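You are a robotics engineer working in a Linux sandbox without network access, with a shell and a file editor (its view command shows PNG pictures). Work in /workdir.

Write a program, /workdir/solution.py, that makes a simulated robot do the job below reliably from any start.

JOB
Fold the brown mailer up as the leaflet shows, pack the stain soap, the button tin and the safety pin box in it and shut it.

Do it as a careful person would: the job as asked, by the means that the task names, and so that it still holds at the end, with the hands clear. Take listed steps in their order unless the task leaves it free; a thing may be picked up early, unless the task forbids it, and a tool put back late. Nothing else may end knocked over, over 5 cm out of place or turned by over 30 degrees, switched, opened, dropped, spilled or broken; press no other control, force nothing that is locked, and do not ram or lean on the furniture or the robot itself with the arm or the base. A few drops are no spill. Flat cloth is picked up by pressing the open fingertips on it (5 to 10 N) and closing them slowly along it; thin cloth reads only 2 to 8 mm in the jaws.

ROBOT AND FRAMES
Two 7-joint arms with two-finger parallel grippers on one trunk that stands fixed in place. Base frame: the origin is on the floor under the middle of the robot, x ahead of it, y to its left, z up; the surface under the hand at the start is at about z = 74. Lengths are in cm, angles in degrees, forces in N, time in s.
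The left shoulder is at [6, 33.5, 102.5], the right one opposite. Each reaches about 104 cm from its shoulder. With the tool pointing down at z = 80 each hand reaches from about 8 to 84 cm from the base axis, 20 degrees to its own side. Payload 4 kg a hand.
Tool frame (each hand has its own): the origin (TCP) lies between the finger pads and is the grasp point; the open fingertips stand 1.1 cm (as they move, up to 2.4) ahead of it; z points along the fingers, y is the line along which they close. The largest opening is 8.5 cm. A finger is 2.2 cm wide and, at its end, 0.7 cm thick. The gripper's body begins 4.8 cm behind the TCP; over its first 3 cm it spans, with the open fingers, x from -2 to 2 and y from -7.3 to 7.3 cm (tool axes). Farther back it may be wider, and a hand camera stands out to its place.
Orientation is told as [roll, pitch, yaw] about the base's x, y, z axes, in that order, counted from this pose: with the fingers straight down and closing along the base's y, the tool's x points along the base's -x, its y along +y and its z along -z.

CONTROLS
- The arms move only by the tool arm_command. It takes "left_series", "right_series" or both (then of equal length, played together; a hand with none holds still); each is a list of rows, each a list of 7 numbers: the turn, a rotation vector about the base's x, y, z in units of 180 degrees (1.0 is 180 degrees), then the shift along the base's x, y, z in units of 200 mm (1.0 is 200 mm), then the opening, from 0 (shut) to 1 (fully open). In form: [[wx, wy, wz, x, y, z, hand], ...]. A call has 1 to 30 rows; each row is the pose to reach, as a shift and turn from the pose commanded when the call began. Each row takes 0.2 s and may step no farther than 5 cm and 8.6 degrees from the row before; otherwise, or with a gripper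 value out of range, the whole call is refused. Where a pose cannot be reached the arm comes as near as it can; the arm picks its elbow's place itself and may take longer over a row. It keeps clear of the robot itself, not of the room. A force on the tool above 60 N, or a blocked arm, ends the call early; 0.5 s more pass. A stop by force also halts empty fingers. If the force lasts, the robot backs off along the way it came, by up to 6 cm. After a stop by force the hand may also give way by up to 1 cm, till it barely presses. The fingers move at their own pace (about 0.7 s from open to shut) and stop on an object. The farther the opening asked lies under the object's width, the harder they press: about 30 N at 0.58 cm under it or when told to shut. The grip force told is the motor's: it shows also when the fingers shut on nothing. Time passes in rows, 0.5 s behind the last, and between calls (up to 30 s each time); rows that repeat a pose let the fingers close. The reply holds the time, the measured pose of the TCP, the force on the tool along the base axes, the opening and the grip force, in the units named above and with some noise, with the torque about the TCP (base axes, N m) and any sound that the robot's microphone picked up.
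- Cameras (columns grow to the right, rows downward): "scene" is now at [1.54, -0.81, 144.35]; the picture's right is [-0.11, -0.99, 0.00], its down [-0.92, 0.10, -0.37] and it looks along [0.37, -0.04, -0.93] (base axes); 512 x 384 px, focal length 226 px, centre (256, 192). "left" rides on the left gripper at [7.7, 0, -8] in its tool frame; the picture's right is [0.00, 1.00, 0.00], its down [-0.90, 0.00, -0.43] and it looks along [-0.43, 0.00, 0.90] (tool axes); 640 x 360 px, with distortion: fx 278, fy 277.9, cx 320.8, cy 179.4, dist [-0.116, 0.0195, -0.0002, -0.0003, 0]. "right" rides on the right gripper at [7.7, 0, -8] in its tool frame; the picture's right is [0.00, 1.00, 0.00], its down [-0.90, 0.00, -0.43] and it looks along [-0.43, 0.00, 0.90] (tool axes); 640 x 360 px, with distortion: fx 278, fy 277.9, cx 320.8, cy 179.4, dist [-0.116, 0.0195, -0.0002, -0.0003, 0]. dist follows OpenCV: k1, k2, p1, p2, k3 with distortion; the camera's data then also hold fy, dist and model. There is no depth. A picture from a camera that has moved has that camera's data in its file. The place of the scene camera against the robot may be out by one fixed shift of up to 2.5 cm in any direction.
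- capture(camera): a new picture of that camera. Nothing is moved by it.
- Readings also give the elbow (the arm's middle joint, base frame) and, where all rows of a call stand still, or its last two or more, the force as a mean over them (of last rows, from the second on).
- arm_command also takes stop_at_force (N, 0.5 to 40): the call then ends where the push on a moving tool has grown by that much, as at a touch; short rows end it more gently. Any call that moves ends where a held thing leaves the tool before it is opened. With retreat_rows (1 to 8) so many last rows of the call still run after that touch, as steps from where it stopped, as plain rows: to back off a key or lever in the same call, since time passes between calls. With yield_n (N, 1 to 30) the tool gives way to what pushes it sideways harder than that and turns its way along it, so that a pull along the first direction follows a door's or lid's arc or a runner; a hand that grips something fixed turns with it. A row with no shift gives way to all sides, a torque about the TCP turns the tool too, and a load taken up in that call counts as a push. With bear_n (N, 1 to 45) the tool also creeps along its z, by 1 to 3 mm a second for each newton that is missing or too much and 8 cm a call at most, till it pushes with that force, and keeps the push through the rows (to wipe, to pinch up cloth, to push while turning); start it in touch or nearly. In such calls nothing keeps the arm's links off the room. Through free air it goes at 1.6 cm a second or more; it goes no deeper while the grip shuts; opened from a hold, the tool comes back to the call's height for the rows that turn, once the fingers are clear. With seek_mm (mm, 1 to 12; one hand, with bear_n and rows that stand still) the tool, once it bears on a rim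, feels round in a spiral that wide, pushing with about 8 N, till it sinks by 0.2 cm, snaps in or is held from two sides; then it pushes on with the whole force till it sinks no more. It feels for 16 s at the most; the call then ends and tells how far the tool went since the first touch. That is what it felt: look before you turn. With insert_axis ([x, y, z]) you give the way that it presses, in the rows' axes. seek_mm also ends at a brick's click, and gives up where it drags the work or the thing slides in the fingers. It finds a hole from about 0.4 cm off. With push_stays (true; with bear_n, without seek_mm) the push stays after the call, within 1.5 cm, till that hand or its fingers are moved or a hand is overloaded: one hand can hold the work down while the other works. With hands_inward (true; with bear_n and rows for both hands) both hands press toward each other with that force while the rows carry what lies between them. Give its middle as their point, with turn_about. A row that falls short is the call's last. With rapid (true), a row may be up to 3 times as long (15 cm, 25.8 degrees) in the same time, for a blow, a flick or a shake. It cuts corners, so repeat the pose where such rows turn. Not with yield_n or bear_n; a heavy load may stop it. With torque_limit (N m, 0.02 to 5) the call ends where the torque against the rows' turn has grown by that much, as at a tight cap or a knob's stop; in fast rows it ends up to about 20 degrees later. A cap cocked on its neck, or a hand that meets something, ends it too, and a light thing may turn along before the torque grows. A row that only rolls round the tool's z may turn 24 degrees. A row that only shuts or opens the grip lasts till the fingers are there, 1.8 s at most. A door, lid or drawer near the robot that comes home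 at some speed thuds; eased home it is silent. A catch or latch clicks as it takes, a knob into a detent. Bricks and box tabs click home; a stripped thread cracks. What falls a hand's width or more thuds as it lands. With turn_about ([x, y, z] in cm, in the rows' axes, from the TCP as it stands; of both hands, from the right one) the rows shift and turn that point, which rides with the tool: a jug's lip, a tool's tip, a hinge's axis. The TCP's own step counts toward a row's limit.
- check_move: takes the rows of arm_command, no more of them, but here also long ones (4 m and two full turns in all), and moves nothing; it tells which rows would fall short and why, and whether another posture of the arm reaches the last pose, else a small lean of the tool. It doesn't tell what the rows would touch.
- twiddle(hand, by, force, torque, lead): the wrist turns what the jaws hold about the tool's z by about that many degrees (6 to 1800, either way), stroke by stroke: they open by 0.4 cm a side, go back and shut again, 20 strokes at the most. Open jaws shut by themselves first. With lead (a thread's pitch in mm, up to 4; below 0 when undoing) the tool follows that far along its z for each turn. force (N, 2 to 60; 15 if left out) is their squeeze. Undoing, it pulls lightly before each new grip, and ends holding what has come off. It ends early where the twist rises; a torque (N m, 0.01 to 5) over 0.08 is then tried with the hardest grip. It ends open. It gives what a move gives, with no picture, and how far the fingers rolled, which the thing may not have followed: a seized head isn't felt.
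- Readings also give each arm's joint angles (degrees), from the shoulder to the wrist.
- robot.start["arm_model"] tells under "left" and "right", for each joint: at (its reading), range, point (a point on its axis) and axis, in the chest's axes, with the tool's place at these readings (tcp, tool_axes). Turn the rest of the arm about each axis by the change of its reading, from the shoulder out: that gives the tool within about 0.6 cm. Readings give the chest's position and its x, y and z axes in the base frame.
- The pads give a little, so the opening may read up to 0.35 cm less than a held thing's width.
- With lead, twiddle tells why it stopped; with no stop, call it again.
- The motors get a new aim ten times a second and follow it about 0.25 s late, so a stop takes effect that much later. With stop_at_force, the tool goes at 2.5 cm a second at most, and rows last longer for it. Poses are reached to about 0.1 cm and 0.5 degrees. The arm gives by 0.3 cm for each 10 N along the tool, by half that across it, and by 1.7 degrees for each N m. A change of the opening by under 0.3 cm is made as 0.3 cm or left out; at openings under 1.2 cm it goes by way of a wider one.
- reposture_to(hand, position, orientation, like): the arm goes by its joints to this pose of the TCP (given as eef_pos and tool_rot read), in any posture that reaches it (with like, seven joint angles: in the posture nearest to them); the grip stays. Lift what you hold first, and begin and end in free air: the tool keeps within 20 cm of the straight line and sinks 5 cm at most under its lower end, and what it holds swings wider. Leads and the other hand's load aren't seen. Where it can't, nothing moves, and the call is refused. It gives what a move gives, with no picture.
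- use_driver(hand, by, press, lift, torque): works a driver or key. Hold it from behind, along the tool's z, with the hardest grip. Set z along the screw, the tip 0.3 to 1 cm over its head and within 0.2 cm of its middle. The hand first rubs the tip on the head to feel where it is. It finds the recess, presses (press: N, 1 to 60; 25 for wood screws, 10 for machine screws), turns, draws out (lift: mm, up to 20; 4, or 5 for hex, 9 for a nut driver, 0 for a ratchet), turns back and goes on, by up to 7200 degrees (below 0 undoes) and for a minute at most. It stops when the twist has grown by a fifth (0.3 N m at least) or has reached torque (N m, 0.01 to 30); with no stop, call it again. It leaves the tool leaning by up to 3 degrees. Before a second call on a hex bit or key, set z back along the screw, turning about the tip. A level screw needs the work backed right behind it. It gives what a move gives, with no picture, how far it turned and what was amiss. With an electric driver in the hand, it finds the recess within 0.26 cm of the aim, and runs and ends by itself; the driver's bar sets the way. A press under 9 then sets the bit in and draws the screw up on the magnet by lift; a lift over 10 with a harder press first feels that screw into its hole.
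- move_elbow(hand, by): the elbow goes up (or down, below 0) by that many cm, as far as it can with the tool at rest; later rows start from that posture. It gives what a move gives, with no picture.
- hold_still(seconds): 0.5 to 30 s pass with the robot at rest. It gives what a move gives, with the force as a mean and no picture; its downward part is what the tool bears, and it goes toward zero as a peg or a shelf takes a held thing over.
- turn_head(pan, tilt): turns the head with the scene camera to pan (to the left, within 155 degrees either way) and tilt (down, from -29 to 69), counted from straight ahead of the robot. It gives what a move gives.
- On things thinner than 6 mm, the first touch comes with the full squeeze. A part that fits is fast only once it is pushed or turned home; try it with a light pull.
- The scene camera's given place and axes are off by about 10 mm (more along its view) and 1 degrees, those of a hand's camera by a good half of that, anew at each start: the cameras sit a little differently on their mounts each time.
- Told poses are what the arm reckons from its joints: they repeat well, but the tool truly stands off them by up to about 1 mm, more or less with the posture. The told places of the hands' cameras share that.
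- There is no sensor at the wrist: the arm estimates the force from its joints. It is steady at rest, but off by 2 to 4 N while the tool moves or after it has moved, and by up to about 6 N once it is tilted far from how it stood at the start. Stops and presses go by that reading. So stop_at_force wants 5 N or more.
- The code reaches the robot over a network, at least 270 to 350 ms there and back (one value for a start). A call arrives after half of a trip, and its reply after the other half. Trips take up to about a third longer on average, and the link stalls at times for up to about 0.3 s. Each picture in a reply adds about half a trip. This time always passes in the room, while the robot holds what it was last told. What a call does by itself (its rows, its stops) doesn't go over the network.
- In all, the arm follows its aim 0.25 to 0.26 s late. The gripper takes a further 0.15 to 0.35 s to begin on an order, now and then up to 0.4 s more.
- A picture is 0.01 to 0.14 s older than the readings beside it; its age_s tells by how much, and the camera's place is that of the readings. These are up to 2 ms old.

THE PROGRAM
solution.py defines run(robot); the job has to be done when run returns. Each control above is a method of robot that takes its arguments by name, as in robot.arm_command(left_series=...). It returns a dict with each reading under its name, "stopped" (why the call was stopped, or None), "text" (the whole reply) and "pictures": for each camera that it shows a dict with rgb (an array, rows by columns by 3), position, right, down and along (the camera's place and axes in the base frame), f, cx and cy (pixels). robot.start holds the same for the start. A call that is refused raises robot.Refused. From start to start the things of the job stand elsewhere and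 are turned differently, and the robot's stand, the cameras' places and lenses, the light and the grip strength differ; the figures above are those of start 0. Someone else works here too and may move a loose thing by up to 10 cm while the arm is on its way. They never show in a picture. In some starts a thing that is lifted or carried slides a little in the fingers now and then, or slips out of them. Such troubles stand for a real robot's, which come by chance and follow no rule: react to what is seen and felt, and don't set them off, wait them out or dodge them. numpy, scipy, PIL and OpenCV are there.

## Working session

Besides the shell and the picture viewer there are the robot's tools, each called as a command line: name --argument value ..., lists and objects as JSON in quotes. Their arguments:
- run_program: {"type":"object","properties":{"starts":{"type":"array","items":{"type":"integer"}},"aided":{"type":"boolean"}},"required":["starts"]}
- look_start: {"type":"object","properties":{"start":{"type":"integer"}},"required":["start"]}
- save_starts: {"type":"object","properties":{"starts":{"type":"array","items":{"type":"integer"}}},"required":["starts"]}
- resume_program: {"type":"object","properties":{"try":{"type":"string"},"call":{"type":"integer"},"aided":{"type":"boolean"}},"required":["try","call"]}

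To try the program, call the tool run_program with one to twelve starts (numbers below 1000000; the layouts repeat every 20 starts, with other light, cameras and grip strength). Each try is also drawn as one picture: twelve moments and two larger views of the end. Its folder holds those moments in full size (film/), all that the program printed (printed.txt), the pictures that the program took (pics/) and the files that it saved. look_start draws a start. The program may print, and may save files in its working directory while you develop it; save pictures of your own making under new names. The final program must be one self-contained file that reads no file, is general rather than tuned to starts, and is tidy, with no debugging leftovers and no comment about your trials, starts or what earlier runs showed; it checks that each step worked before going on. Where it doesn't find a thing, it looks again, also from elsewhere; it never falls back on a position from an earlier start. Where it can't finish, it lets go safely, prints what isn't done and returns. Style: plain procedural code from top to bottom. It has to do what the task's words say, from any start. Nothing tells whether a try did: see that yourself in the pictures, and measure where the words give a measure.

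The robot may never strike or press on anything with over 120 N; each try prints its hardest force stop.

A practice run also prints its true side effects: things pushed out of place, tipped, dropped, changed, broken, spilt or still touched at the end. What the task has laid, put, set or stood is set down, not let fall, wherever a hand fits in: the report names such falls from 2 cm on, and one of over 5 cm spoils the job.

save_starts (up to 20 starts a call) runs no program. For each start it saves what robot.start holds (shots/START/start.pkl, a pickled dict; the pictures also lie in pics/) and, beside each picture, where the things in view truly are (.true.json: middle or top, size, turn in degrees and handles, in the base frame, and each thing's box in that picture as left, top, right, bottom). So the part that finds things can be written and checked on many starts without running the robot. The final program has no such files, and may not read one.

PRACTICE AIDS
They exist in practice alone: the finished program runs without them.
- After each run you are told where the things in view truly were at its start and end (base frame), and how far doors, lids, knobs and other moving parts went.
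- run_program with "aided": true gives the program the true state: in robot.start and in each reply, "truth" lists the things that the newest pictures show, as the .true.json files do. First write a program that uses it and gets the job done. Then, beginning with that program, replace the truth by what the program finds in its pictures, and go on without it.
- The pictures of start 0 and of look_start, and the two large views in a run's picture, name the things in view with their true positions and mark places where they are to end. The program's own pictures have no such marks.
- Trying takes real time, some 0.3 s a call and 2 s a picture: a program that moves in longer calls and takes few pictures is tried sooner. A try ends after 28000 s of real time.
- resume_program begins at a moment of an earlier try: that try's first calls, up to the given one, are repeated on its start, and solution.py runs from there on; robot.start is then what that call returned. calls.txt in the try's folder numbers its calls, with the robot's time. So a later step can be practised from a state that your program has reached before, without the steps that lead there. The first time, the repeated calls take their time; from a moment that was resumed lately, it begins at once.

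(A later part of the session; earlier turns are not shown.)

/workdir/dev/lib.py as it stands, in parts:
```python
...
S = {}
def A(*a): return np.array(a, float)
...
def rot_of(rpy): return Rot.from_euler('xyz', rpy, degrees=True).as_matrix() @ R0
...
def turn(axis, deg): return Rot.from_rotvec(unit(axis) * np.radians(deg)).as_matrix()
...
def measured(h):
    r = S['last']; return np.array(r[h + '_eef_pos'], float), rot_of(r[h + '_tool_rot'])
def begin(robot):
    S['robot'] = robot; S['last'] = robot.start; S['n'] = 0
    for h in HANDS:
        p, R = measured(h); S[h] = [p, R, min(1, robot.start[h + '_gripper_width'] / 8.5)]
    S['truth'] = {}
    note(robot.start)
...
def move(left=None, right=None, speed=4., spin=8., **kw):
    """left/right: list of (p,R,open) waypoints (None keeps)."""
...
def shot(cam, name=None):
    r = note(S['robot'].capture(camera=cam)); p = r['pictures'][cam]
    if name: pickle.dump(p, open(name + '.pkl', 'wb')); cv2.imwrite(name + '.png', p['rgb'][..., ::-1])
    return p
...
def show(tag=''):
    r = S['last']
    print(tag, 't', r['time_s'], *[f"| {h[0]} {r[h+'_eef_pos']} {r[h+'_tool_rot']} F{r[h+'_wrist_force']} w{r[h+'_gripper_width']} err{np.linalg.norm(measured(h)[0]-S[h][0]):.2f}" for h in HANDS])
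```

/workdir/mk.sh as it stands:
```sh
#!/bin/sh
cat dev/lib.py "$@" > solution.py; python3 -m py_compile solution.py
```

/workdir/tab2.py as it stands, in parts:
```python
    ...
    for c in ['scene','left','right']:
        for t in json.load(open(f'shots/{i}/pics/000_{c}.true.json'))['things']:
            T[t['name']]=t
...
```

View /workdir/v/a.png

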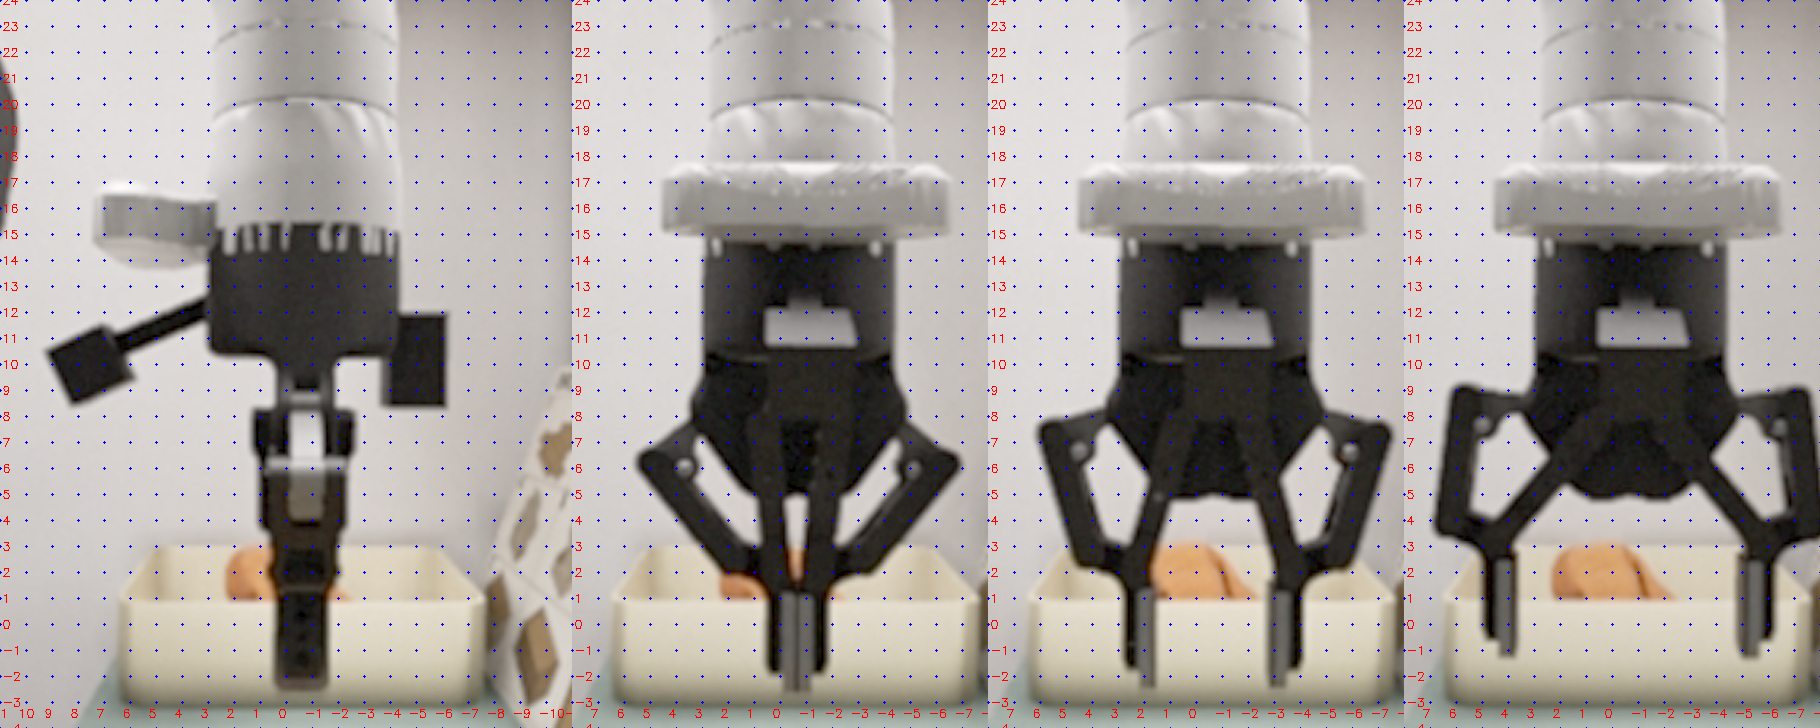

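```bash
cd /workdir; cat > dev/lib2.py <<'E'
TIP = 2.45
def set_box():
    t = S['truth']['brown mailer']; S['c'] = A(t['centre'][0], t['centre'][1], 74.0); S['B'] = turn([0, 0, 1], t['yaw'] + 90)
def W(u, v, z): return S['c'] + S['B'] @ A(u, v, z)
def ori(roll=0, pitch=0, yaw=0, spin=0): return S['B'] @ rot_of([roll, pitch, yaw]) @ turn([0, 0, 1], -spin)
def at(u, v, z, R, o=0, off=(0, 0, 0)):
    return [W(u, v, z) - R @ (A(0, 0, TIP) + A(*off)), R, o]
def tip(h):
    p, R = measured(h); return S['B'].T @ (p + R[:, 2] * TIP - S['c'])
def force(h): return S['B'].T @ np.array(S['last'][h + '_wrist_force'])
SH = {'front wall': 'F', 'back wall': 'B', 'lid': 'LID', 'tuck flap': 'T'}
for a_ in ('left', 'right'):
    for b_, c_ in (('front ear', 'fe'), ('back ear', 'be'), ('outer wall', 'o'), ('wall top', 't'), ('inner wall', 'i'), ('lid wing', 'w')): SH[a_ + ' ' + b_] = a_[0].upper() + c_
def ang(tag, *cams):
    S['truth'] = {}
    for c in cams: shot(c)
    T = S['truth']; s = ' '.join(f"{SH[k]}={T[k]['now']:.0f}" for k in SH if k in T and abs(T[k]['now']) >= .5)
    m = T.get('brown mailer')
    if m: s += f" box{S['B'].T @ (A(*m['centre']) - S['c'])} y{m['yaw']} tilt{m['tilt']}"
    print(f"{tag}: {s} | L{tip('left')} F{force('left').round(0)} R{tip('right')} F{force('right').round(0)}")
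E
cat > dev/e3.py <<'E'
def run(robot):
    begin(robot); set_box()
    RL=ori(roll=-30); RR=ori(roll=15)
    RR=ori()
    move(left=[at(3,5,12,RL),at(3,5,2,RL)], right=[at(-13.7,-4,14,RR),at(-13.7,-4,1.5,RR)]); ang('above','right')
    r=move(left=[at(3,5,0,RL)],speed=.2,stop_at_force=8); ang('held')
    r=move(right=[at(-13.7,-4,-.5,RR)],speed=.2,stop_at_force=5); ang('table')
    z=tip('right')[2]
    move(right=[at(-13.7,-4,0.08,RR)]); ang('lifted')
    move(right=[at(-13.1,-4,0.08,RR),at(-12.9,-4,0.08,RR)]); ang('edge','right')
    move(right=[at(-12.7,-4,.6,RR)],speed=.2); ang('up','right')
    move(right=[at(-12.4,-4,1.5,RR)],speed=.2); ang('up','right')
    move(right=[at(-11.9,-4,2.5,RR)],speed=.2); ang('up','right')
    move(right=[at(-13,-4,2.5,RR)],speed=.2); ang('back','right')
E
./mk.sh dev/lib2.py dev/e3.py
```

```text
(no output)
```

run_program --starts '[15]' --aided true

```text
start 15: the program ran to its end; ended at 23 s after 15 calls; force stops 0; side effects: kit box is still touched; picture: runs/004_start15/film.png
truly, at the start (base frame, cm): brown mailer middle [37.6, 12.8, 74.1], turned -92.0 degrees; stain soap middle [50.4, -28.5, 75.7], turned -97.0 degrees; brown mailer inside top [38.0, 12.8, 74.3], turned -92.0 degrees; button tin middle [41.5, -26.8, 75.7], turned -101.0 degrees; safety pin box middle [58.7, -30.2, 75.7], turned -106.0 degrees; brown mailer back wall middle [46.4, 12.6, 74.1], turned to -0.0 degrees (shut 90.0, open 0.0); brown mailer right back ear middle [46.0, 1.1, 74.1], turned to 0.0 degrees (shut 90.0, open 0.0); brown mailer right outer wall middle [37.3, 0.3, 74.1], turned to -0.0 degrees (shut 90.0, open 0.0); brown mailer lid middle [55.1, 12.4, 74.1], turned to -0.0 degrees (shut 90.0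, open 0.0); brown mailer right lid wing middle [54.8, 1.8, 74.1], turned to 0.0 degrees (shut 90.0, open 0.0); goods board middle [50.4, -28.5, 74.4], turned -101.0 degrees; brown mailer right wall top middle [37.2, -3.2, 74.1], turned to 0.0 degrees (shut 90.0, open 0.0); brown mailer right inner wall middle [37.1, -6.6, 74.1], turned to 0.0 degrees (shut 90.0, open 0.0); brown mailer left back ear middle [46.6, 24.1, 74.1], turned to 0.0 degrees (shut 90.0, open 0.0); brown mailer front wall middle [28.8, 13.1, 74.1], turned to 0.0 degrees (shut 90.0, open 0.0); brown mailer right front ear middle [28.6, 1.6, 74.1], turned to -0.0 degrees (shut 90.0, open 0.0)
truly, at the end (base frame, cm): brown mailer middle [37.7, 12.8, 74.1], turned -91.0 degrees; stain soap middle [50.4, -28.5, 75.7], turned -97.0 degrees; brown mailer inside top [38.1, 12.8, 74.3], turned -91.0 degrees; button tin middle [41.5, -26.8, 75.7], turned -101.0 degrees; safety pin box middle [58.7, -30.2, 75.7], turned -106.0 degrees; brown mailer left outer wall middle [37.9, 25.3, 74.1], turned to 0.0 degrees (shut 90.0, open 0.0); brown mailer front wall middle [28.9, 12.9, 74.2], turned to 0.6 degrees (shut 90.0, open 0.0); brown mailer left back ear middle [46.6, 24.1, 74.2], turned to 0.0 degrees (shut 90.0, open 0.0); brown mailer back wall middle [46.5, 12.6, 74.1], turned to 0.0 degrees (shut 90.0, open 0.0); brown mailer right front ear middle [28.8, 1.5, 74.2], turned to 0.0 degrees (shut 90.0, open 0.0); brown mailer left wall top middle [38.0, 28.8, 74.2], turned to -0.0 degrees (shut 90.0, open 0.0); brown mailer left front ear middle [29.3, 24.4, 74.2], turned to -0.0 degrees (shut 90.0, open 0.0); brown mailer left inner wall middle [38.1, 32.2, 74.2], turned to -0.0 degrees (shut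 90.0, open 0.0); brown mailer left lid wing middle [55.4, 23.0, 74.2], turned to 0.0 degrees (shut 90.0, open 0.0); brown mailer lid middle [55.2, 12.5, 74.1], turned to -0.0 degrees (shut 90.0, open 0.0); brown mailer right outer wall middle [37.5, 0.3, 74.2], turned to 0.0 degrees (shut 90.0, open 0.0)
truly, parts that move: brown mailer back wall turns from 90 (shut) to 0 (open) degrees: -0 at the start, -0 to -0 on the way, 0 at the end; brown mailer right back ear turns from 90 (shut) to 0 (open) degrees: 0 at the start, 0 to 0 on the way, 0 at the end; brown mailer right outer wall turns from 90 (shut) to 0 (open) degrees: -0 at the start, -0 to -0 on the way, 0 at the end; brown mailer lid turns from 90 (shut) to 0 (open) degrees: -0 at the start, -0 to -0 on the way, -0 at the end; brown mailer right lid wing turns from 90 (shut) to 0 (open) degrees: 0 at the start, 0 to 0 on the way, 0 at the end; brown mailer right wall top turns from 90 (shut) to 0 (open) degrees: 0 at the start, 0 to 0 on the way, 0 at the end; brown mailer right inner wall turns from 90 (shut) to 0 (open) degrees: 0 at the start, 0 to 0 on the way, 0 at the end; brown mailer left back ear turns from 90 (shut) to 0 (open) degrees: 0 at the start, 0 to 0 on the way, 0 at the end
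above:  box[0.  0.  0.1] y-92.0 tilt0 | L[2.93 5.01 2.01] F[ 0. -0.  1.] R[-13.72  -3.99   1.5 ] F[-1. -1. -2.]
STOP stopped in row 10 (left hand): the force on the tool changed by as much as was asked; the commanded pose now lies on the row's line, as far along as the tool got
held:  | L[3.01 5.05 0.43] F[ 1. -1.  2.] R[-13.71  -3.99   1.53] F[-1. -1. -2.]
table:  | L[3.01 5.04 0.43] F[ 1. -1.  3.] R[-13.67  -3.99  -0.48] F[ 1. -1. -2.]
lifted:  | L[3.01 5.04 0.43] F[ 1. -1.  3.] R[-13.69  -4.02   0.09] F[ 1. -2. -3.]
edge:  box[0.1 0.  0.1] y-91.0 tilt0 | L[3.02 5.04 0.43] F[ 1. -1.  3.] R[-12.96  -4.01   0.12] F[ 0. -1. -2.]
up: F=1 box[0.1 0.  0.1] y-91.0 tilt0 | L[3.03 5.04 0.43] F[ 1. -1.  2.] R[-12.69  -3.99   0.59] F[ 0. -1. -2.]
up: F=1 box[0.1 0.  0.1] y-91.0 tilt0 | L[3.03 5.04 0.43] F[ 2. -1.  2.] R[-12.39  -4.     1.54] F[-0. -2. -2.]
up: F=1 box[0.1 0.  0.1] y-91.0 tilt0 | L[3.03 5.04 0.43] F[ 2. -1.  2.] R[-11.89  -3.98   2.54] F[ 0. -1. -2.]
back: F=1 box[0.1 0.  0.1] y-91.0 tilt0 | L[3.03 5.04 0.43] F[ 2. -1.  2.] R[-13.03  -3.96   2.52] F[ 3. -2. -1.]
```

```bash
cd /workdir; ls runs/004_start15/pics runs/004_start15/film; cat > mont.py <<'E'
import sys,cv2,glob,numpy as np
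run=sorted(glob.glob('runs/*'))[-1] if sys.argv[1]=='-' else glob.glob(f'runs/{sys.argv[1]}*')[0]
fs=[]
for a in sys.argv[2:] or ['pics/*.png']:
    fs+=[f for f in sorted(glob.glob(f'{run}/{a}')) if '/pics/000_' not in f]
ims=[]
for f in fs:
    a=cv2.imread(f)
    if 'left' in f or 'right' in f: a=a[::-1,::-1]
    s=min(640/a.shape[1],400/a.shape[0]) if len(fs)<=9 else min(480/a.shape[1],300/a.shape[0])
    a=cv2.resize(a,None,fx=s,fy=s,interpolation=cv2.INTER_AREA); cv2.putText(a,f.split('/')[-1][:-4],(4,16),0,.55,(0,0,255),2); ims.append(a)
H=max(a.shape[0] for a in ims); Wd=max(a.shape[1] for a in ims); n=(2 if len(ims)<=4 else 3) if len(ims)<=9 else 4; n=min(n,len(ims))
o=np.zeros((H*((len(ims)+n-1)//n),Wd*n,3),np.uint8)
for i,a in enumerate(ims): o[i//n*H:i//n*H+a.shape[0],i%n*Wd:i%n*Wd+a.shape[1]]=a
cv2.imwrite('v/m.png',o); print(run,len(ims))
E
python3 mont.py -
```

```text
runs/004_start15/film:
00_0s.png
01_0s.png
02_8s.png
03_8s.png
04_8s.png
05_13s.png
06_13s.png
07_20s.png
08_20s.png
09_20s.png
10_23s.png
11_23s.png

runs/004_start15/pics:
000_left.json
000_left.png
000_right.json
000_right.png
000_scene.json
000_scene.png
002_right.json
002_right.png
009_right.json
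009_right.png
011_right.json
011_right.png
013_right.json
013_right.png
016_right.json
016_right.png
018_right.json
018_right.png
runs/004_start15 6
```

View /workdir/runs/004_start15/film.png

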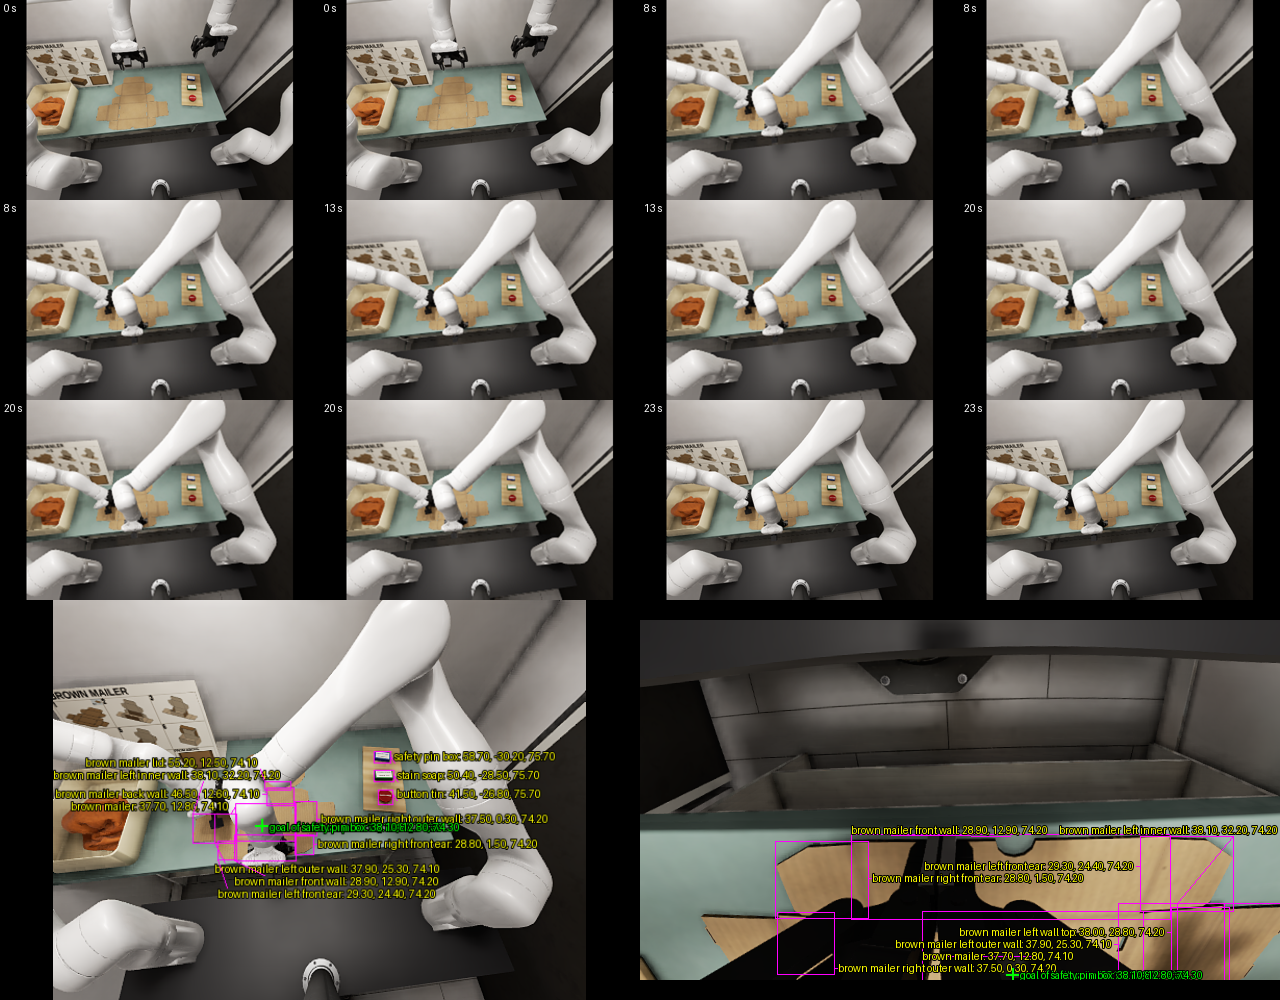

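View /workdir/v/m.png

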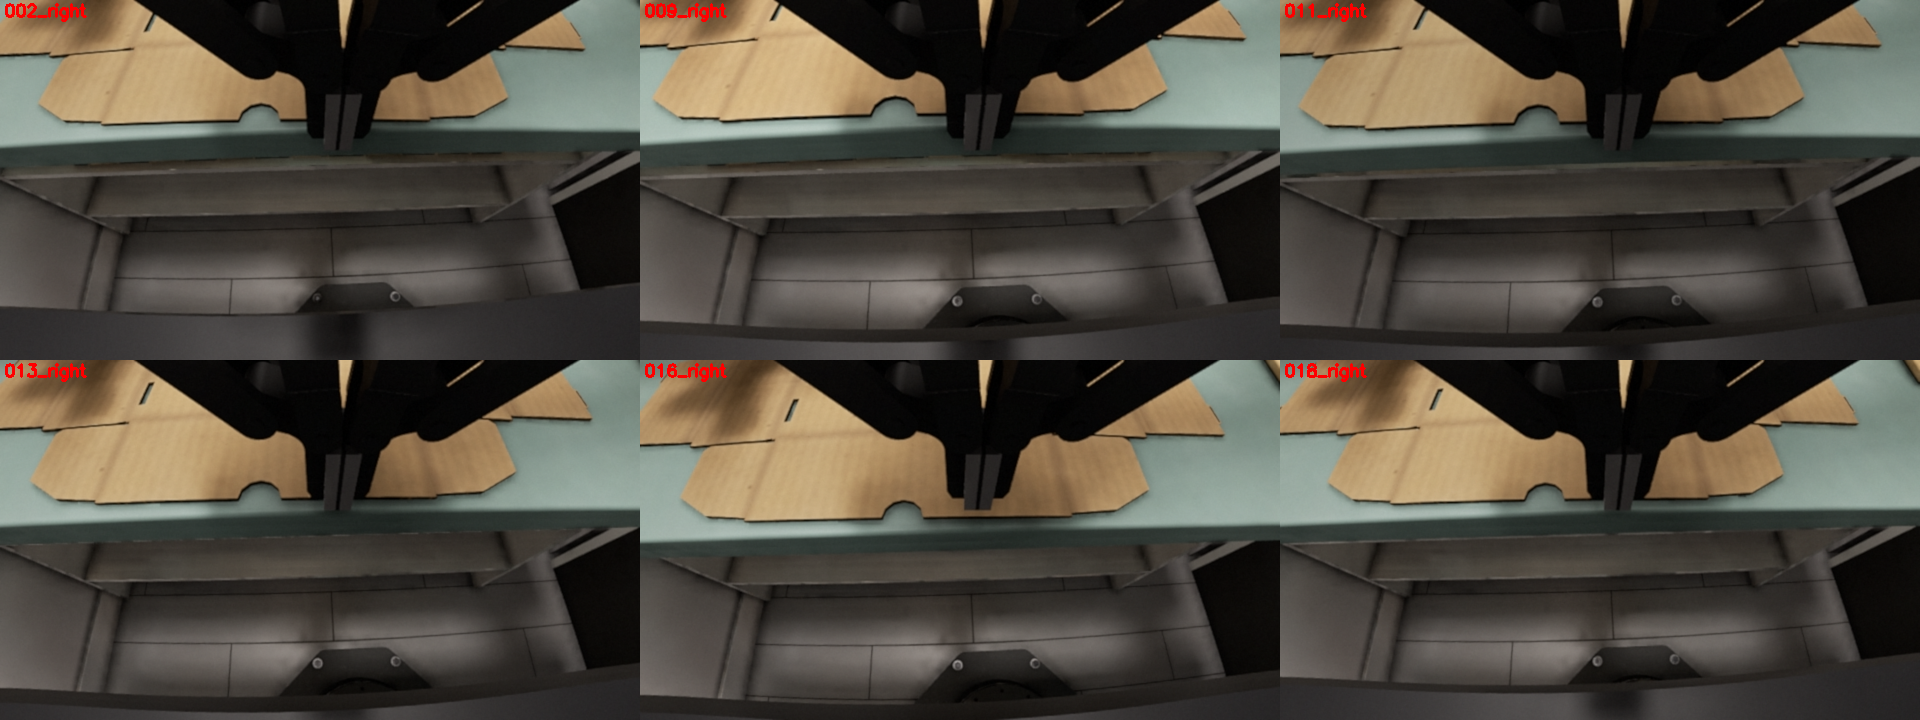

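```bash
cd /workdir; cat > dev/e3.py <<'E'
def run(robot):
    begin(robot); set_box()
    RL=ori(roll=-30); RR=ori(yaw=-90,roll=0)
    RR=ori()
    move(left=[at(3,5,12,RL),at(3,5,2,RL)], right=[at(-10,-22,14,RR),at(-10,-22,.6,RR)]); ang('above')
    for z in [.4,.3,.2,.1,0,-.1,-.2,-.3,-.4]:
        move(right=[at(-10,-22,z,RR)]*3); ang(f'table {z}')
    move(right=[at(-10,-22,2,RR)])
    RR=ori(yaw=-90); RL=ori(yaw=90)
    move(left=[at(0,0,12,RL,.8),at(0,0,2,RL,.8)], right=[at(0,-25,14,RR),at(0,-25,1,RR)]); ang('above')
    for z in [.5,.3,.1,-.1,-.3,-.5,-.7,-.9]:
        move(left=[at(0,0,z,RL,.8)]*3); ang(f'hold {z}')
        if force('left')[2]>14: break
    move(right=[at(0,-25,0,RR)]*3); ang('down')
    for v in [-24,-23.7,-23.5,-23.4,-23.3]:
        move(right=[at(0,v,0,RR)]*3); ang(f'push {v}')
    for v,z in [(-23.25,.2),(-23.2,.5),(-23.15,1),(-23,2),(-22.7,3)]:
        move(right=[at(0,v,z,RR)],speed=.2); ang(f'up {z}','left')
E
./mk.sh dev/lib2.py dev/e3.py
```

```text
(no output)
```

run_program --starts '[15]' --aided true

```text
start 15: the program ran to its end; ended at 52 s after 36 calls; force stops 0; side effects: kit box is still touched; kit box right inner is still touched; picture: runs/005_start15/film.png
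truly, at the start (base frame, cm): brown mailer middle [37.6, 12.8, 74.1], turned -92.0 degrees; stain soap middle [50.4, -28.5, 75.7], turned -97.0 degrees; brown mailer inside top [38.0, 12.8, 74.3], turned -92.0 degrees; button tin middle [41.5, -26.8, 75.7], turned -101.0 degrees; safety pin box middle [58.7, -30.2, 75.7], turned -106.0 degrees; brown mailer back wall middle [46.4, 12.6, 74.1], turned to -0.0 degrees (shut 90.0, open 0.0); brown mailer right back ear middle [46.0, 1.1, 74.1], turned to 0.0 degrees (shut 90.0, open 0.0); brown mailer right outer wall middle [37.3, 0.3, 74.1], turned to -0.0 degrees (shut 90.0, open 0.0); brown mailer lid middle [55.1, 12.4, 74.1], turned to -0.0 degrees (shut 90.0, open 0.0); brown mailer right lid wing middle [54.8, 1.8, 74.1], turned to 0.0 degrees (shut 90.0, open 0.0); goods board middle [50.4, -28.5, 74.4], turned -101.0 degrees; brown mailer right wall top middle [37.2, -3.2, 74.1], turned to 0.0 degrees (shut 90.0, open 0.0); brown mailer right inner wall middle [37.1, -6.6, 74.1], turned to 0.0 degrees (shut 90.0, open 0.0); brown mailer left back ear middle [46.6, 24.1, 74.1], turned to 0.0 degrees (shut 90.0, open 0.0); brown mailer front wall middle [28.8, 13.1, 74.1], turned to 0.0 degrees (shut 90.0, open 0.0); brown mailer right front ear middle [28.6, 1.6, 74.1], turned to -0.0 degrees (shut 90.0, open 0.0)
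truly, at the end (base frame, cm): brown mailer middle [37.6, 12.9, 74.1], turned -92.0 degrees; stain soap middle [50.4, -28.5, 75.7], turned -97.0 degrees; brown mailer inside top [38.0, 12.8, 74.3], turned -92.0 degrees; button tin middle [41.5, -26.8, 75.7], turned -101.0 degrees; safety pin box middle [58.7, -30.2, 75.7], turned -106.0 degrees; brown mailer right inner wall middle [37.1, -6.3, 76.0], turned to 8.9 degrees (shut 90.0, open 0.0); brown mailer right wall top middle [37.2, -3.1, 74.7], turned to 9.3 degrees (shut 90.0, open 0.0); brown mailer front wall middle [28.9, 13.1, 74.1], turned to 0.0 degrees (shut 90.0, open 0.0); brown mailer back wall middle [46.4, 12.6, 74.1], turned to 0.0 degrees (shut 90.0, open 0.0); brown mailer right outer wall middle [37.3, 0.4, 74.4], turned to 4.4 degrees (shut 90.0, open 0.0); brown mailer left outer wall middle [38.0, 25.4, 74.1], turned to 0.0 degrees (shut 90.0, open 0.0); brown mailer left front ear middle [29.3, 24.6, 74.2], turned to 0.0 degrees (shut 90.0, open 0.0); brown mailer left back ear middle [46.6, 24.1, 74.1], turned to 0.0 degrees (shut 90.0, open 0.0); brown mailer right front ear middle [28.6, 1.6, 74.2], turned to 0.0 degrees (shut 90.0, open 0.0); brown mailer right back ear middle [46.0, 1.1, 74.1], turned to 0.0 degrees (shut 90.0, open 0.0); brown mailer left wall top middle [38.1, 28.8, 74.2], turned to -0.0 degrees (shut 90.0, open 0.0)
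truly, parts that move: brown mailer back wall turns from 90 (shut) to 0 (open) degrees: -0 at the start, -0 to -0 on the way, 0 at the end; brown mailer right back ear turns from 90 (shut) to 0 (open) degrees: 0 at the start, 0 to 0 on the way, 0 at the end; brown mailer right outer wall turns from 90 (shut) to 0 (open) degrees: -0 at the start, -0 to 4.4 on the way, 4.4 at the end; brown mailer lid turns from 90 (shut) to 0 (open) degrees: -0 at the start, -0 to -0 on the way, -0 at the end; brown mailer right lid wing turns from 90 (shut) to 0 (open) degrees: 0 at the start, 0 to 0 on the way, 0 at the end; brown mailer right wall top turns from 90 (shut) to 0 (open) degrees: 0 at the start, 0 to 9.3 on the way, 9.3 at the end; brown mailer right inner wall turns from 90 (shut) to 0 (open) degrees: 0 at the start, 0 to 8.9 on the way, 8.9 at the end; brown mailer left back ear turns from 90 (shut) to 0 (open) degrees: 0 at the start, 0 to 0 on the way, 0 at the end
 F[ 2. -2. -1.]
table 0.1:  | L[2.99 5.02 2.05] F[ 1. -1.  0.] R[ -9.99 -22.01   0.12] F[ 1. -1. -0.]
table 0:  | L[2.99 5.02 2.05] F[ 1. -1.  0.] R[ -9.98 -22.01   0.01] F[ 0. -1. -1.]
table -0.1:  | L[2.99 5.02 2.05] F[ 1. -1.  0.] R[ -9.97 -22.01  -0.08] F[ 1. -1. -1.]
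table -0.2:  | L[2.99 5.02 2.05] F[ 1. -2.  0.] R[ -9.95 -21.99  -0.08] F[ 1. -1.  2.]
table -0.3:  | L[2.99 5.02 2.06] F[ 1. -1.  0.] R[ -9.95 -21.99  -0.08] F[ 1. -1.  5.]
table -0.4:  | L[2.99 5.02 2.05] F[ 1. -1.  0.] R[ -9.94 -21.99  -0.09] F[ 0. -2.  8.]
above:  | L[-0.07  0.03  1.95] F[ 0. -0.  1.] R[ -0.03 -24.94   0.93] F[ 2. -1. -1.]
hold 0.5:  | L[-0.03  0.06  0.49] F[ 1. -1.  4.] R[ -0.01 -24.97   0.98] F[ 2. -1. -1.]
hold 0.3:  | L[-0.    0.06  0.33] F[ 0. -1.  3.] R[ -0.01 -24.97   0.98] F[ 2. -1. -1.]
hold 0.1:  | L[-0.01  0.05  0.11] F[ 0. -1.  3.] R[ -0.01 -24.97   0.98] F[ 2. -1. -1.]
hold -0.1:  | L[-0.    0.07 -0.08] F[ 1. -1.  2.] R[ -0.01 -24.97   0.98] F[ 2. -2. -1.]
hold -0.3:  | L[-0.    0.04 -0.26] F[ 1. -1.  3.] R[ -0.01 -24.97   0.98] F[ 2. -1. -1.]
hold -0.5:  | L[-0.01  0.05 -0.45] F[-0. -1.  3.] R[ -0.01 -24.97   0.98] F[ 2. -1. -1.]
hold -0.7:  | L[-0.    0.05 -0.47] F[-1. -0.  7.] R[ -0.02 -24.97   0.98] F[ 2. -1. -1.]
hold -0.9:  | L[ 0.03  0.04 -0.5 ] F[-1.  1. 12.] R[ -0.02 -24.97   0.98] F[ 2. -2. -1.]
down:  | L[ 0.03  0.04 -0.5 ] F[-1.  1. 11.] R[ -0.03 -25.     0.05] F[ 1. -1.  0.]
push -24:  | L[ 0.03  0.04 -0.5 ] F[-1.  1. 12.] R[ -0.01 -23.98  -0.02] F[ 1. -0. -2.]
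push -23.7:  | L[ 0.03  0.04 -0.5 ] F[-1.  1. 12.] R[  0.05 -23.66  -0.01] F[ 2. -0. -3.]
push -23.5:  | L[ 0.03  0.04 -0.5 ] F[-1.  1. 12.] R[  0.04 -23.48   0.01] F[ 1. -2. -2.]
push -23.4:  | L[ 0.03  0.04 -0.5 ] F[-1.  1. 12.] R[  0.04 -23.48   0.01] F[ 1. -4. -2.]
push -23.3:  | L[ 0.03  0.04 -0.5 ] F[-1.  1. 12.] R[  0.03 -23.47   0.01] F[ 1. -5. -1.]
up 0.2: Ro=1 box[0.  0.  0.1] y-92.0 tilt0 | L[ 0.03  0.04 -0.5 ] F[-1.  1. 12.] R[  0.04 -23.48   0.2 ] F[ 0. -5. -3.]
up 0.5: Ro=1 Rt=1 Ri=0 box[0.  0.  0.1] y-92.0 tilt0 | L[ 0.03  0.05 -0.5 ] F[-1.  1. 12.] R[  0.04 -23.47   0.48] F[ 0. -6. -3.]
up 1: Ro=2 Rt=2 Ri=2 box[0.  0.  0.1] y-92.0 tilt0 | L[ 0.03  0.06 -0.5 ] F[-1.  1. 12.] R[  0.   -23.41   0.93] F[ 1. -7. -4.]
up 2: Ro=3 Rt=6 Ri=5 box[-0.   0.1  0.1] y-92.0 tilt0 | L[ 0.03  0.06 -0.5 ] F[-1.  1. 12.] R[ -0.   -23.26   1.96] F[-0. -7. -2.]
up 3: Ro=4 Rt=9 Ri=9 box[-0.   0.1  0.1] y-92.0 tilt0 | L[ 0.03  0.07 -0.5 ] F[-1.  1. 11.] R[ -0.   -22.95   3.02] F[ 1. -5. -1.]
```

```bash
cd /workdir; sed -i 's/^TIP = 2.45/TIP = 2.37/' dev/lib2.py; cat > dev/e4.py <<'E'
def run(robot):
    begin(robot); set_box()
    RL=ori(yaw=180,pitch=-28); RR=ori()
    move(left=[at(3.5,5,18,ori(yaw=90),.8),at(3.5,0,12,RL,.8),at(3.5,0,.5,RL,.8)], right=[at(-10,-15,18,RR),at(-13.7,-2.5,14,RR),at(-13.7,-2.5,1,RR)]); show()
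    move(left=[at(3.5,0,-1,RL,.8)],speed=.2,stop_at_force=6)
    z=tip('left')[2]; move(left=[at(3.5,0,z-.35,RL,.8)]*3); ang('hold')
    move(right=[at(-13.7,-2.5,.03,RR)]*2+[at(-12.7,-2.5,.03,RR)]*3,speed=.4); ang('push')
    L=6.25
    def edge(t,extra,dz): 
        t=np.radians(t); return at(-5.65-(L-extra)*np.cos(t)-1.05,-2.5,L*np.sin(t)+dz,RR)
    move(right=[edge(t,.25,0) for t in range(0,26,3)]); ang('25','right')
    move(right=[edge(t,.15,-(t-25)/20*1.2) for t in range(25,46,4)]); ang('45','right')
    def face(t,r=4.8):
        t=np.radians(t); R=ori(pitch=-15*min(1,max(0,np.degrees(t)-60)/40))
        return at(-5.65-r*np.cos(t)-.15*np.sin(t),-2.5,.15+r*np.sin(t)-.15*np.cos(t),R,0,(-1.05,0,0))
    for top in [60,90,120,150,170]:
        move(right=[edge(t,0,-1.3) for t in range(45,min(top,85)+1,5)]+[face(t) for t in range(90,top+1,5)]); ang(f'pushed {top}','right')
        move(right=[face(t) for t in range(top,89,-5)]+[edge(t,0,-1.3) for t in range(min(top,85),29,-5)]); ang(f'released','right')
    robot.hold_still(seconds=10); ang('later','right')
E
./mk.sh dev/lib2.py dev/e4.py
```

```text
(no output)
```

run_program --starts '[15]' --aided true

```text
start 15: the program ran to its end; ended at 79 s after 30 calls; force stops 0; side effects: kit box is still touched; picture: runs/006_start15/film.png
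truly, at the start (base frame, cm): brown mailer middle [37.6, 12.8, 74.1], turned -92.0 degrees; stain soap middle [50.4, -28.5, 75.7], turned -97.0 degrees; brown mailer inside top [38.0, 12.8, 74.3], turned -92.0 degrees; button tin middle [41.5, -26.8, 75.7], turned -101.0 degrees; safety pin box middle [58.7, -30.2, 75.7], turned -106.0 degrees; brown mailer back wall middle [46.4, 12.6, 74.1], turned to -0.0 degrees (shut 90.0, open 0.0); brown mailer right back ear middle [46.0, 1.1, 74.1], turned to 0.0 degrees (shut 90.0, open 0.0); brown mailer right outer wall middle [37.3, 0.3, 74.1], turned to -0.0 degrees (shut 90.0, open 0.0); brown mailer lid middle [55.1, 12.4, 74.1], turned to -0.0 degrees (shut 90.0, open 0.0); brown mailer right lid wing middle [54.8, 1.8, 74.1], turned to 0.0 degrees (shut 90.0, open 0.0); goods board middle [50.4, -28.5, 74.4], turned -101.0 degrees; brown mailer right wall top middle [37.2, -3.2, 74.1], turned to 0.0 degrees (shut 90.0, open 0.0); brown mailer right inner wall middle [37.1, -6.6, 74.1], turned to 0.0 degrees (shut 90.0, open 0.0); brown mailer left back ear middle [46.6, 24.1, 74.1], turned to 0.0 degrees (shut 90.0, open 0.0); brown mailer front wall middle [28.8, 13.1, 74.1], turned to 0.0 degrees (shut 90.0, open 0.0); brown mailer right front ear middle [28.6, 1.6, 74.1], turned to -0.0 degrees (shut 90.0, open 0.0)
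truly, at the end (base frame, cm): brown mailer middle [37.7, 12.8, 74.1], turned -92.0 degrees; stain soap middle [50.4, -28.5, 75.7], turned -97.0 degrees; brown mailer inside top [38.1, 12.8, 74.3], turned -92.0 degrees; button tin middle [41.5, -26.8, 75.7], turned -101.0 degrees; safety pin box middle [58.7, -30.2, 75.7], turned -106.0 degrees; brown mailer back wall middle [46.5, 12.5, 74.1], turned to 0.0 degrees (shut 90.0, open 0.0); brown mailer front wall middle [28.9, 13.0, 74.2], turned to 1.1 degrees (shut 90.0, open 0.0); brown mailer right front ear middle [28.7, 1.5, 74.2], turned to -0.0 degrees (shut 90.0, open 0.0); brown mailer right back ear middle [46.0, 1.1, 74.2], turned to 0.0 degrees (shut 90.0, open 0.0); brown mailer left back ear middle [46.7, 24.0, 74.2], turned to 0.0 degrees (shut 90.0, open 0.0); brown mailer lid middle [55.1, 12.3, 74.2], turned to 0.0 degrees (shut 90.0, open 0.0); brown mailer right outer wall middle [37.4, 0.3, 74.2], turned to 0.0 degrees (shut 90.0, open 0.0); brown mailer left outer wall middle [38.0, 25.3, 74.2], turned to 0.0 degrees (shut 90.0, open 0.0); brown mailer left front ear middle [29.3, 24.5, 74.2], turned to -0.0 degrees (shut 90.0, open 0.0); brown mailer right wall top middle [37.3, -3.2, 74.2], turned to -0.0 degrees (shut 90.0, open 0.0); brown mailer right lid wing middle [54.9, 1.8, 74.2], turned to -0.0 degrees (shut 90.0, open 0.0)
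truly, parts that move: brown mailer back wall turns from 90 (shut) to 0 (open) degrees: -0 at the start, -0 to -0 on the way, 0 at the end; brown mailer right back ear turns from 90 (shut) to 0 (open) degrees: 0 at the start, 0 to 0 on the way, 0 at the end; brown mailer right outer wall turns from 90 (shut) to 0 (open) degrees: -0 at the start, -0 to -0 on the way, 0 at the end; brown mailer lid turns from 90 (shut) to 0 (open) degrees: -0 at the start, -0 to 0.1 on the way, 0 at the end; brown mailer right lid wing turns from 90 (shut) to 0 (open) degrees: 0 at the start, 0 to 0 on the way, -0 at the end; brown mailer right wall top turns from 90 (shut) to 0 (open) degrees: 0 at the start, 0 to 0 on the way, -0 at the end; brown mailer right inner wall turns from 90 (shut) to 0 (open) degrees: 0 at the start, 0 to 0 on the way, 0 at the end; brown mailer left back ear turns from 90 (shut) to 0 (open) degrees: 0 at the start, 0 to 0 on the way, 0 at the end
 t 6.5 | l [42.21, 12.72, 76.58] [0.1, -28.1, 178.0] F[1.0, -1.6, 1.8] w6.83 err0.08 | r [23.84, 10.78, 77.39] [0.1, 0.1, -2.1] F[2.2, -0.9, -0.7] w0.0 err0.03
STOP stopped in row 5 (left hand): the force on the tool changed by as much as was asked; the commanded pose now lies on the row's line, as far along as the tool got
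hold:  | L[3.54 0.04 0.14] F[1. 2. 8.] R[-13.71  -2.49   1.02] F[ 2. -1. -1.]
push:  | L[3.59 0.02 0.15] F[2. 0. 7.] R[-12.95  -2.47   0.04] F[-2. -2. -1.]
25: F=1 box[0.1 0.  0.1] y-92.0 tilt0 | L[3.62 0.   0.15] F[ 2. -0.  7.] R[-12.19  -2.46   2.52] F[-1. -1. -2.]
45: F=1 box[0.1 0.  0.1] y-92.0 tilt0 | L[3.61 0.   0.15] F[ 2. -0.  8.] R[-11.01  -2.42   3.28] F[ 0. -0. -2.]
pushed 60: F=1 box[0.1 0.  0.1] y-92.0 tilt0 | L[3.61 0.   0.15] F[2. 0. 8.] R[-9.81 -2.47  4.14] F[-1. -1. -3.]
released: F=1 box[0.1 0.  0.1] y-92.0 tilt0 | L[3.61 0.   0.15] F[ 2. -0.  8.] R[-12.18  -2.47   1.83] F[ 3. -1.  0.]
pushed 90: F=1 box[0.1 0.  0.1] y-92.0 tilt0 | L[ 3.61 -0.01  0.15] F[ 2. -0.  8.] R[-6.81 -2.48  4.73] F[ 1. -1. -1.]
released: F=1 box[0.1 0.  0.1] y-92.0 tilt0 | L[ 3.61 -0.01  0.15] F[ 2. -0.  8.] R[-12.19  -2.47   1.84] F[ 1. -2. -0.]
pushed 120: F=1 box[0.1 0.  0.1] y-92.0 tilt0 | L[ 3.6  -0.01  0.15] F[2. 0. 8.] R[-4.36 -2.49  4.06] F[ 1. -1. -0.]
released: F=1 box[0.1 0.  0.1] y-92.0 tilt0 | L[ 3.6  -0.01  0.15] F[ 2. -0.  7.] R[-12.14  -2.5    1.77] F[ 1. -1. -0.]
pushed 150: F=1 box[0.1 0.  0.1] y-92.0 tilt0 | L[ 3.6  -0.01  0.15] F[ 2. -0.  8.] R[-2.57 -2.52  2.36] F[ 2. -0.  0.]
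released: F=1 box[0.1 0.  0.1] y-92.0 tilt0 | L[ 3.6  -0.01  0.15] F[ 2. -0.  7.] R[-12.15  -2.51   1.81] F[ 1. -1. -1.]
pushed 170: F=1 box[0.1 0.  0.1] y-92.0 tilt0 | L[ 3.59 -0.02  0.15] F[ 2. -0.  7.] R[-1.97 -2.4   0.89] F[ 1. -1.  1.]
released: F=1 box[0.1 0.  0.1] y-92.0 tilt0 | L[ 3.59 -0.02  0.15] F[ 1. -0.  7.] R[-12.16  -2.52   1.83] F[ 1. -0. -1.]
later: F=1 box[0.1 0.  0.1] y-92.0 tilt0 | L[ 3.59 -0.02  0.15] F[ 1. -0.  7.] R[-12.16  -2.52   1.83] F[ 1. -0. -1.]
```

```bash
cd /workdir; cat $(ls -d runs/* | tail -1)/printed.txt
```

```text
 t 6.5 | l [42.21, 12.72, 76.58] [0.1, -28.1, 178.0] F[1.0, -1.6, 1.8] w6.83 err0.08 | r [23.84, 10.78, 77.39] [0.1, 0.1, -2.1] F[2.2, -0.9, -0.7] w0.0 err0.03
STOP stopped in row 5 (left hand): the force on the tool changed by as much as was asked; the commanded pose now lies on the row's line, as far along as the tool got
hold:  | L[3.54 0.04 0.14] F[1. 2. 8.] R[-13.71  -2.49   1.02] F[ 2. -1. -1.]
push:  | L[3.59 0.02 0.15] F[2. 0. 7.] R[-12.95  -2.47   0.04] F[-2. -2. -1.]
25: F=1 box[0.1 0.  0.1] y-92.0 tilt0 | L[3.62 0.   0.15] F[ 2. -0.  7.] R[-12.19  -2.46   2.52] F[-1. -1. -2.]
45: F=1 box[0.1 0.  0.1] y-92.0 tilt0 | L[3.61 0.   0.15] F[ 2. -0.  8.] R[-11.01  -2.42   3.28] F[ 0. -0. -2.]
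pushed 60: F=1 box[0.1 0.  0.1] y-92.0 tilt0 | L[3.61 0.   0.15] F[2. 0. 8.] R[-9.81 -2.47  4.14] F[-1. -1. -3.]
released: F=1 box[0.1 0.  0.1] y-92.0 tilt0 | L[3.61 0.   0.15] F[ 2. -0.  8.] R[-12.18  -2.47   1.83] F[ 3. -1.  0.]
pushed 90: F=1 box[0.1 0.  0.1] y-92.0 tilt0 | L[ 3.61 -0.01  0.15] F[ 2. -0.  8.] R[-6.81 -2.48  4.73] F[ 1. -1. -1.]
released: F=1 box[0.1 0.  0.1] y-92.0 tilt0 | L[ 3.61 -0.01  0.15] F[ 2. -0.  8.] R[-12.19  -2.47   1.84] F[ 1. -2. -0.]
pushed 120: F=1 box[0.1 0.  0.1] y-92.0 tilt0 | L[ 3.6  -0.01  0.15] F[2. 0. 8.] R[-4.36 -2.49  4.06] F[ 1. -1. -0.]
released: F=1 box[0.1 0.  0.1] y-92.0 tilt0 | L[ 3.6  -0.01  0.15] F[ 2. -0.  7.] R[-12.14  -2.5    1.77] F[ 1. -1. -0.]
pushed 150: F=1 box[0.1 0.  0.1] y-92.0 tilt0 | L[ 3.6  -0.01  0.15] F[ 2. -0.  8.] R[-2.57 -2.52  2.36] F[ 2. -0.  0.]
released: F=1 box[0.1 0.  0.1] y-92.0 tilt0 | L[ 3.6  -0.01  0.15] F[ 2. -0.  7.] R[-12.15  -2.51   1.81] F[ 1. -1. -1.]
pushed 170: F=1 box[0.1 0.  0.1] y-92.0 tilt0 | L[ 3.59 -0.02  0.15] F[ 2. -0.  7.] R[-1.97 -2.4   0.89] F[ 1. -1.  1.]
released: F=1 box[0.1 0.  0.1] y-92.0 tilt0 | L[ 3.59 -0.02  0.15] F[ 1. -0.  7.] R[-12.16  -2.52   1.83] F[ 1. -0. -1.]
later: F=1 box[0.1 0.  0.1] y-92.0 tilt0 | L[ 3.59 -0.02  0.15] F[ 1. -0.  7.] R[-12.16  -2.52   1.83] F[ 1. -0. -1.]
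```

```bash
cd /workdir; cat > dev/e4.py <<'E'
def run(robot):
    begin(robot); set_box()
    RL=ori(yaw=180,pitch=-28); RR=ori()
    move(left=[at(3.5,5,18,ori(yaw=90),.8),at(3.5,0,12,RL,.8),at(3.5,0,.5,RL,.8)], right=[at(-10,-15,18,RR),at(-13.7,-2.5,14,RR),at(-13.7,-2.5,1,RR)])
    move(left=[at(3.5,0,-1,RL,.8)],speed=.2,stop_at_force=6)
    z=tip('left')[2]; move(left=[at(3.5,0,z-.9,RL,.8)]*3); ang('hold')
    move(right=[at(-13.7,-2.5,.03,RR)]*2+[at(-12.35,-2.5,.03,RR)]*3,speed=.4); ang('push')
    L=6.25
    def edge(t,extra,dz): 
        t=np.radians(t); return at(-5.65-(L-extra)*np.cos(t)-1.05,-2.5,L*np.sin(t)+dz,RR)
    for t in [1,2,4,6,10,15,20,25]:
        move(right=[edge(t,.6,0)]*2,speed=.1); ang(f'{t}','right')
E
./mk.sh dev/lib2.py dev/e4.py
```

```text
(no output)
```

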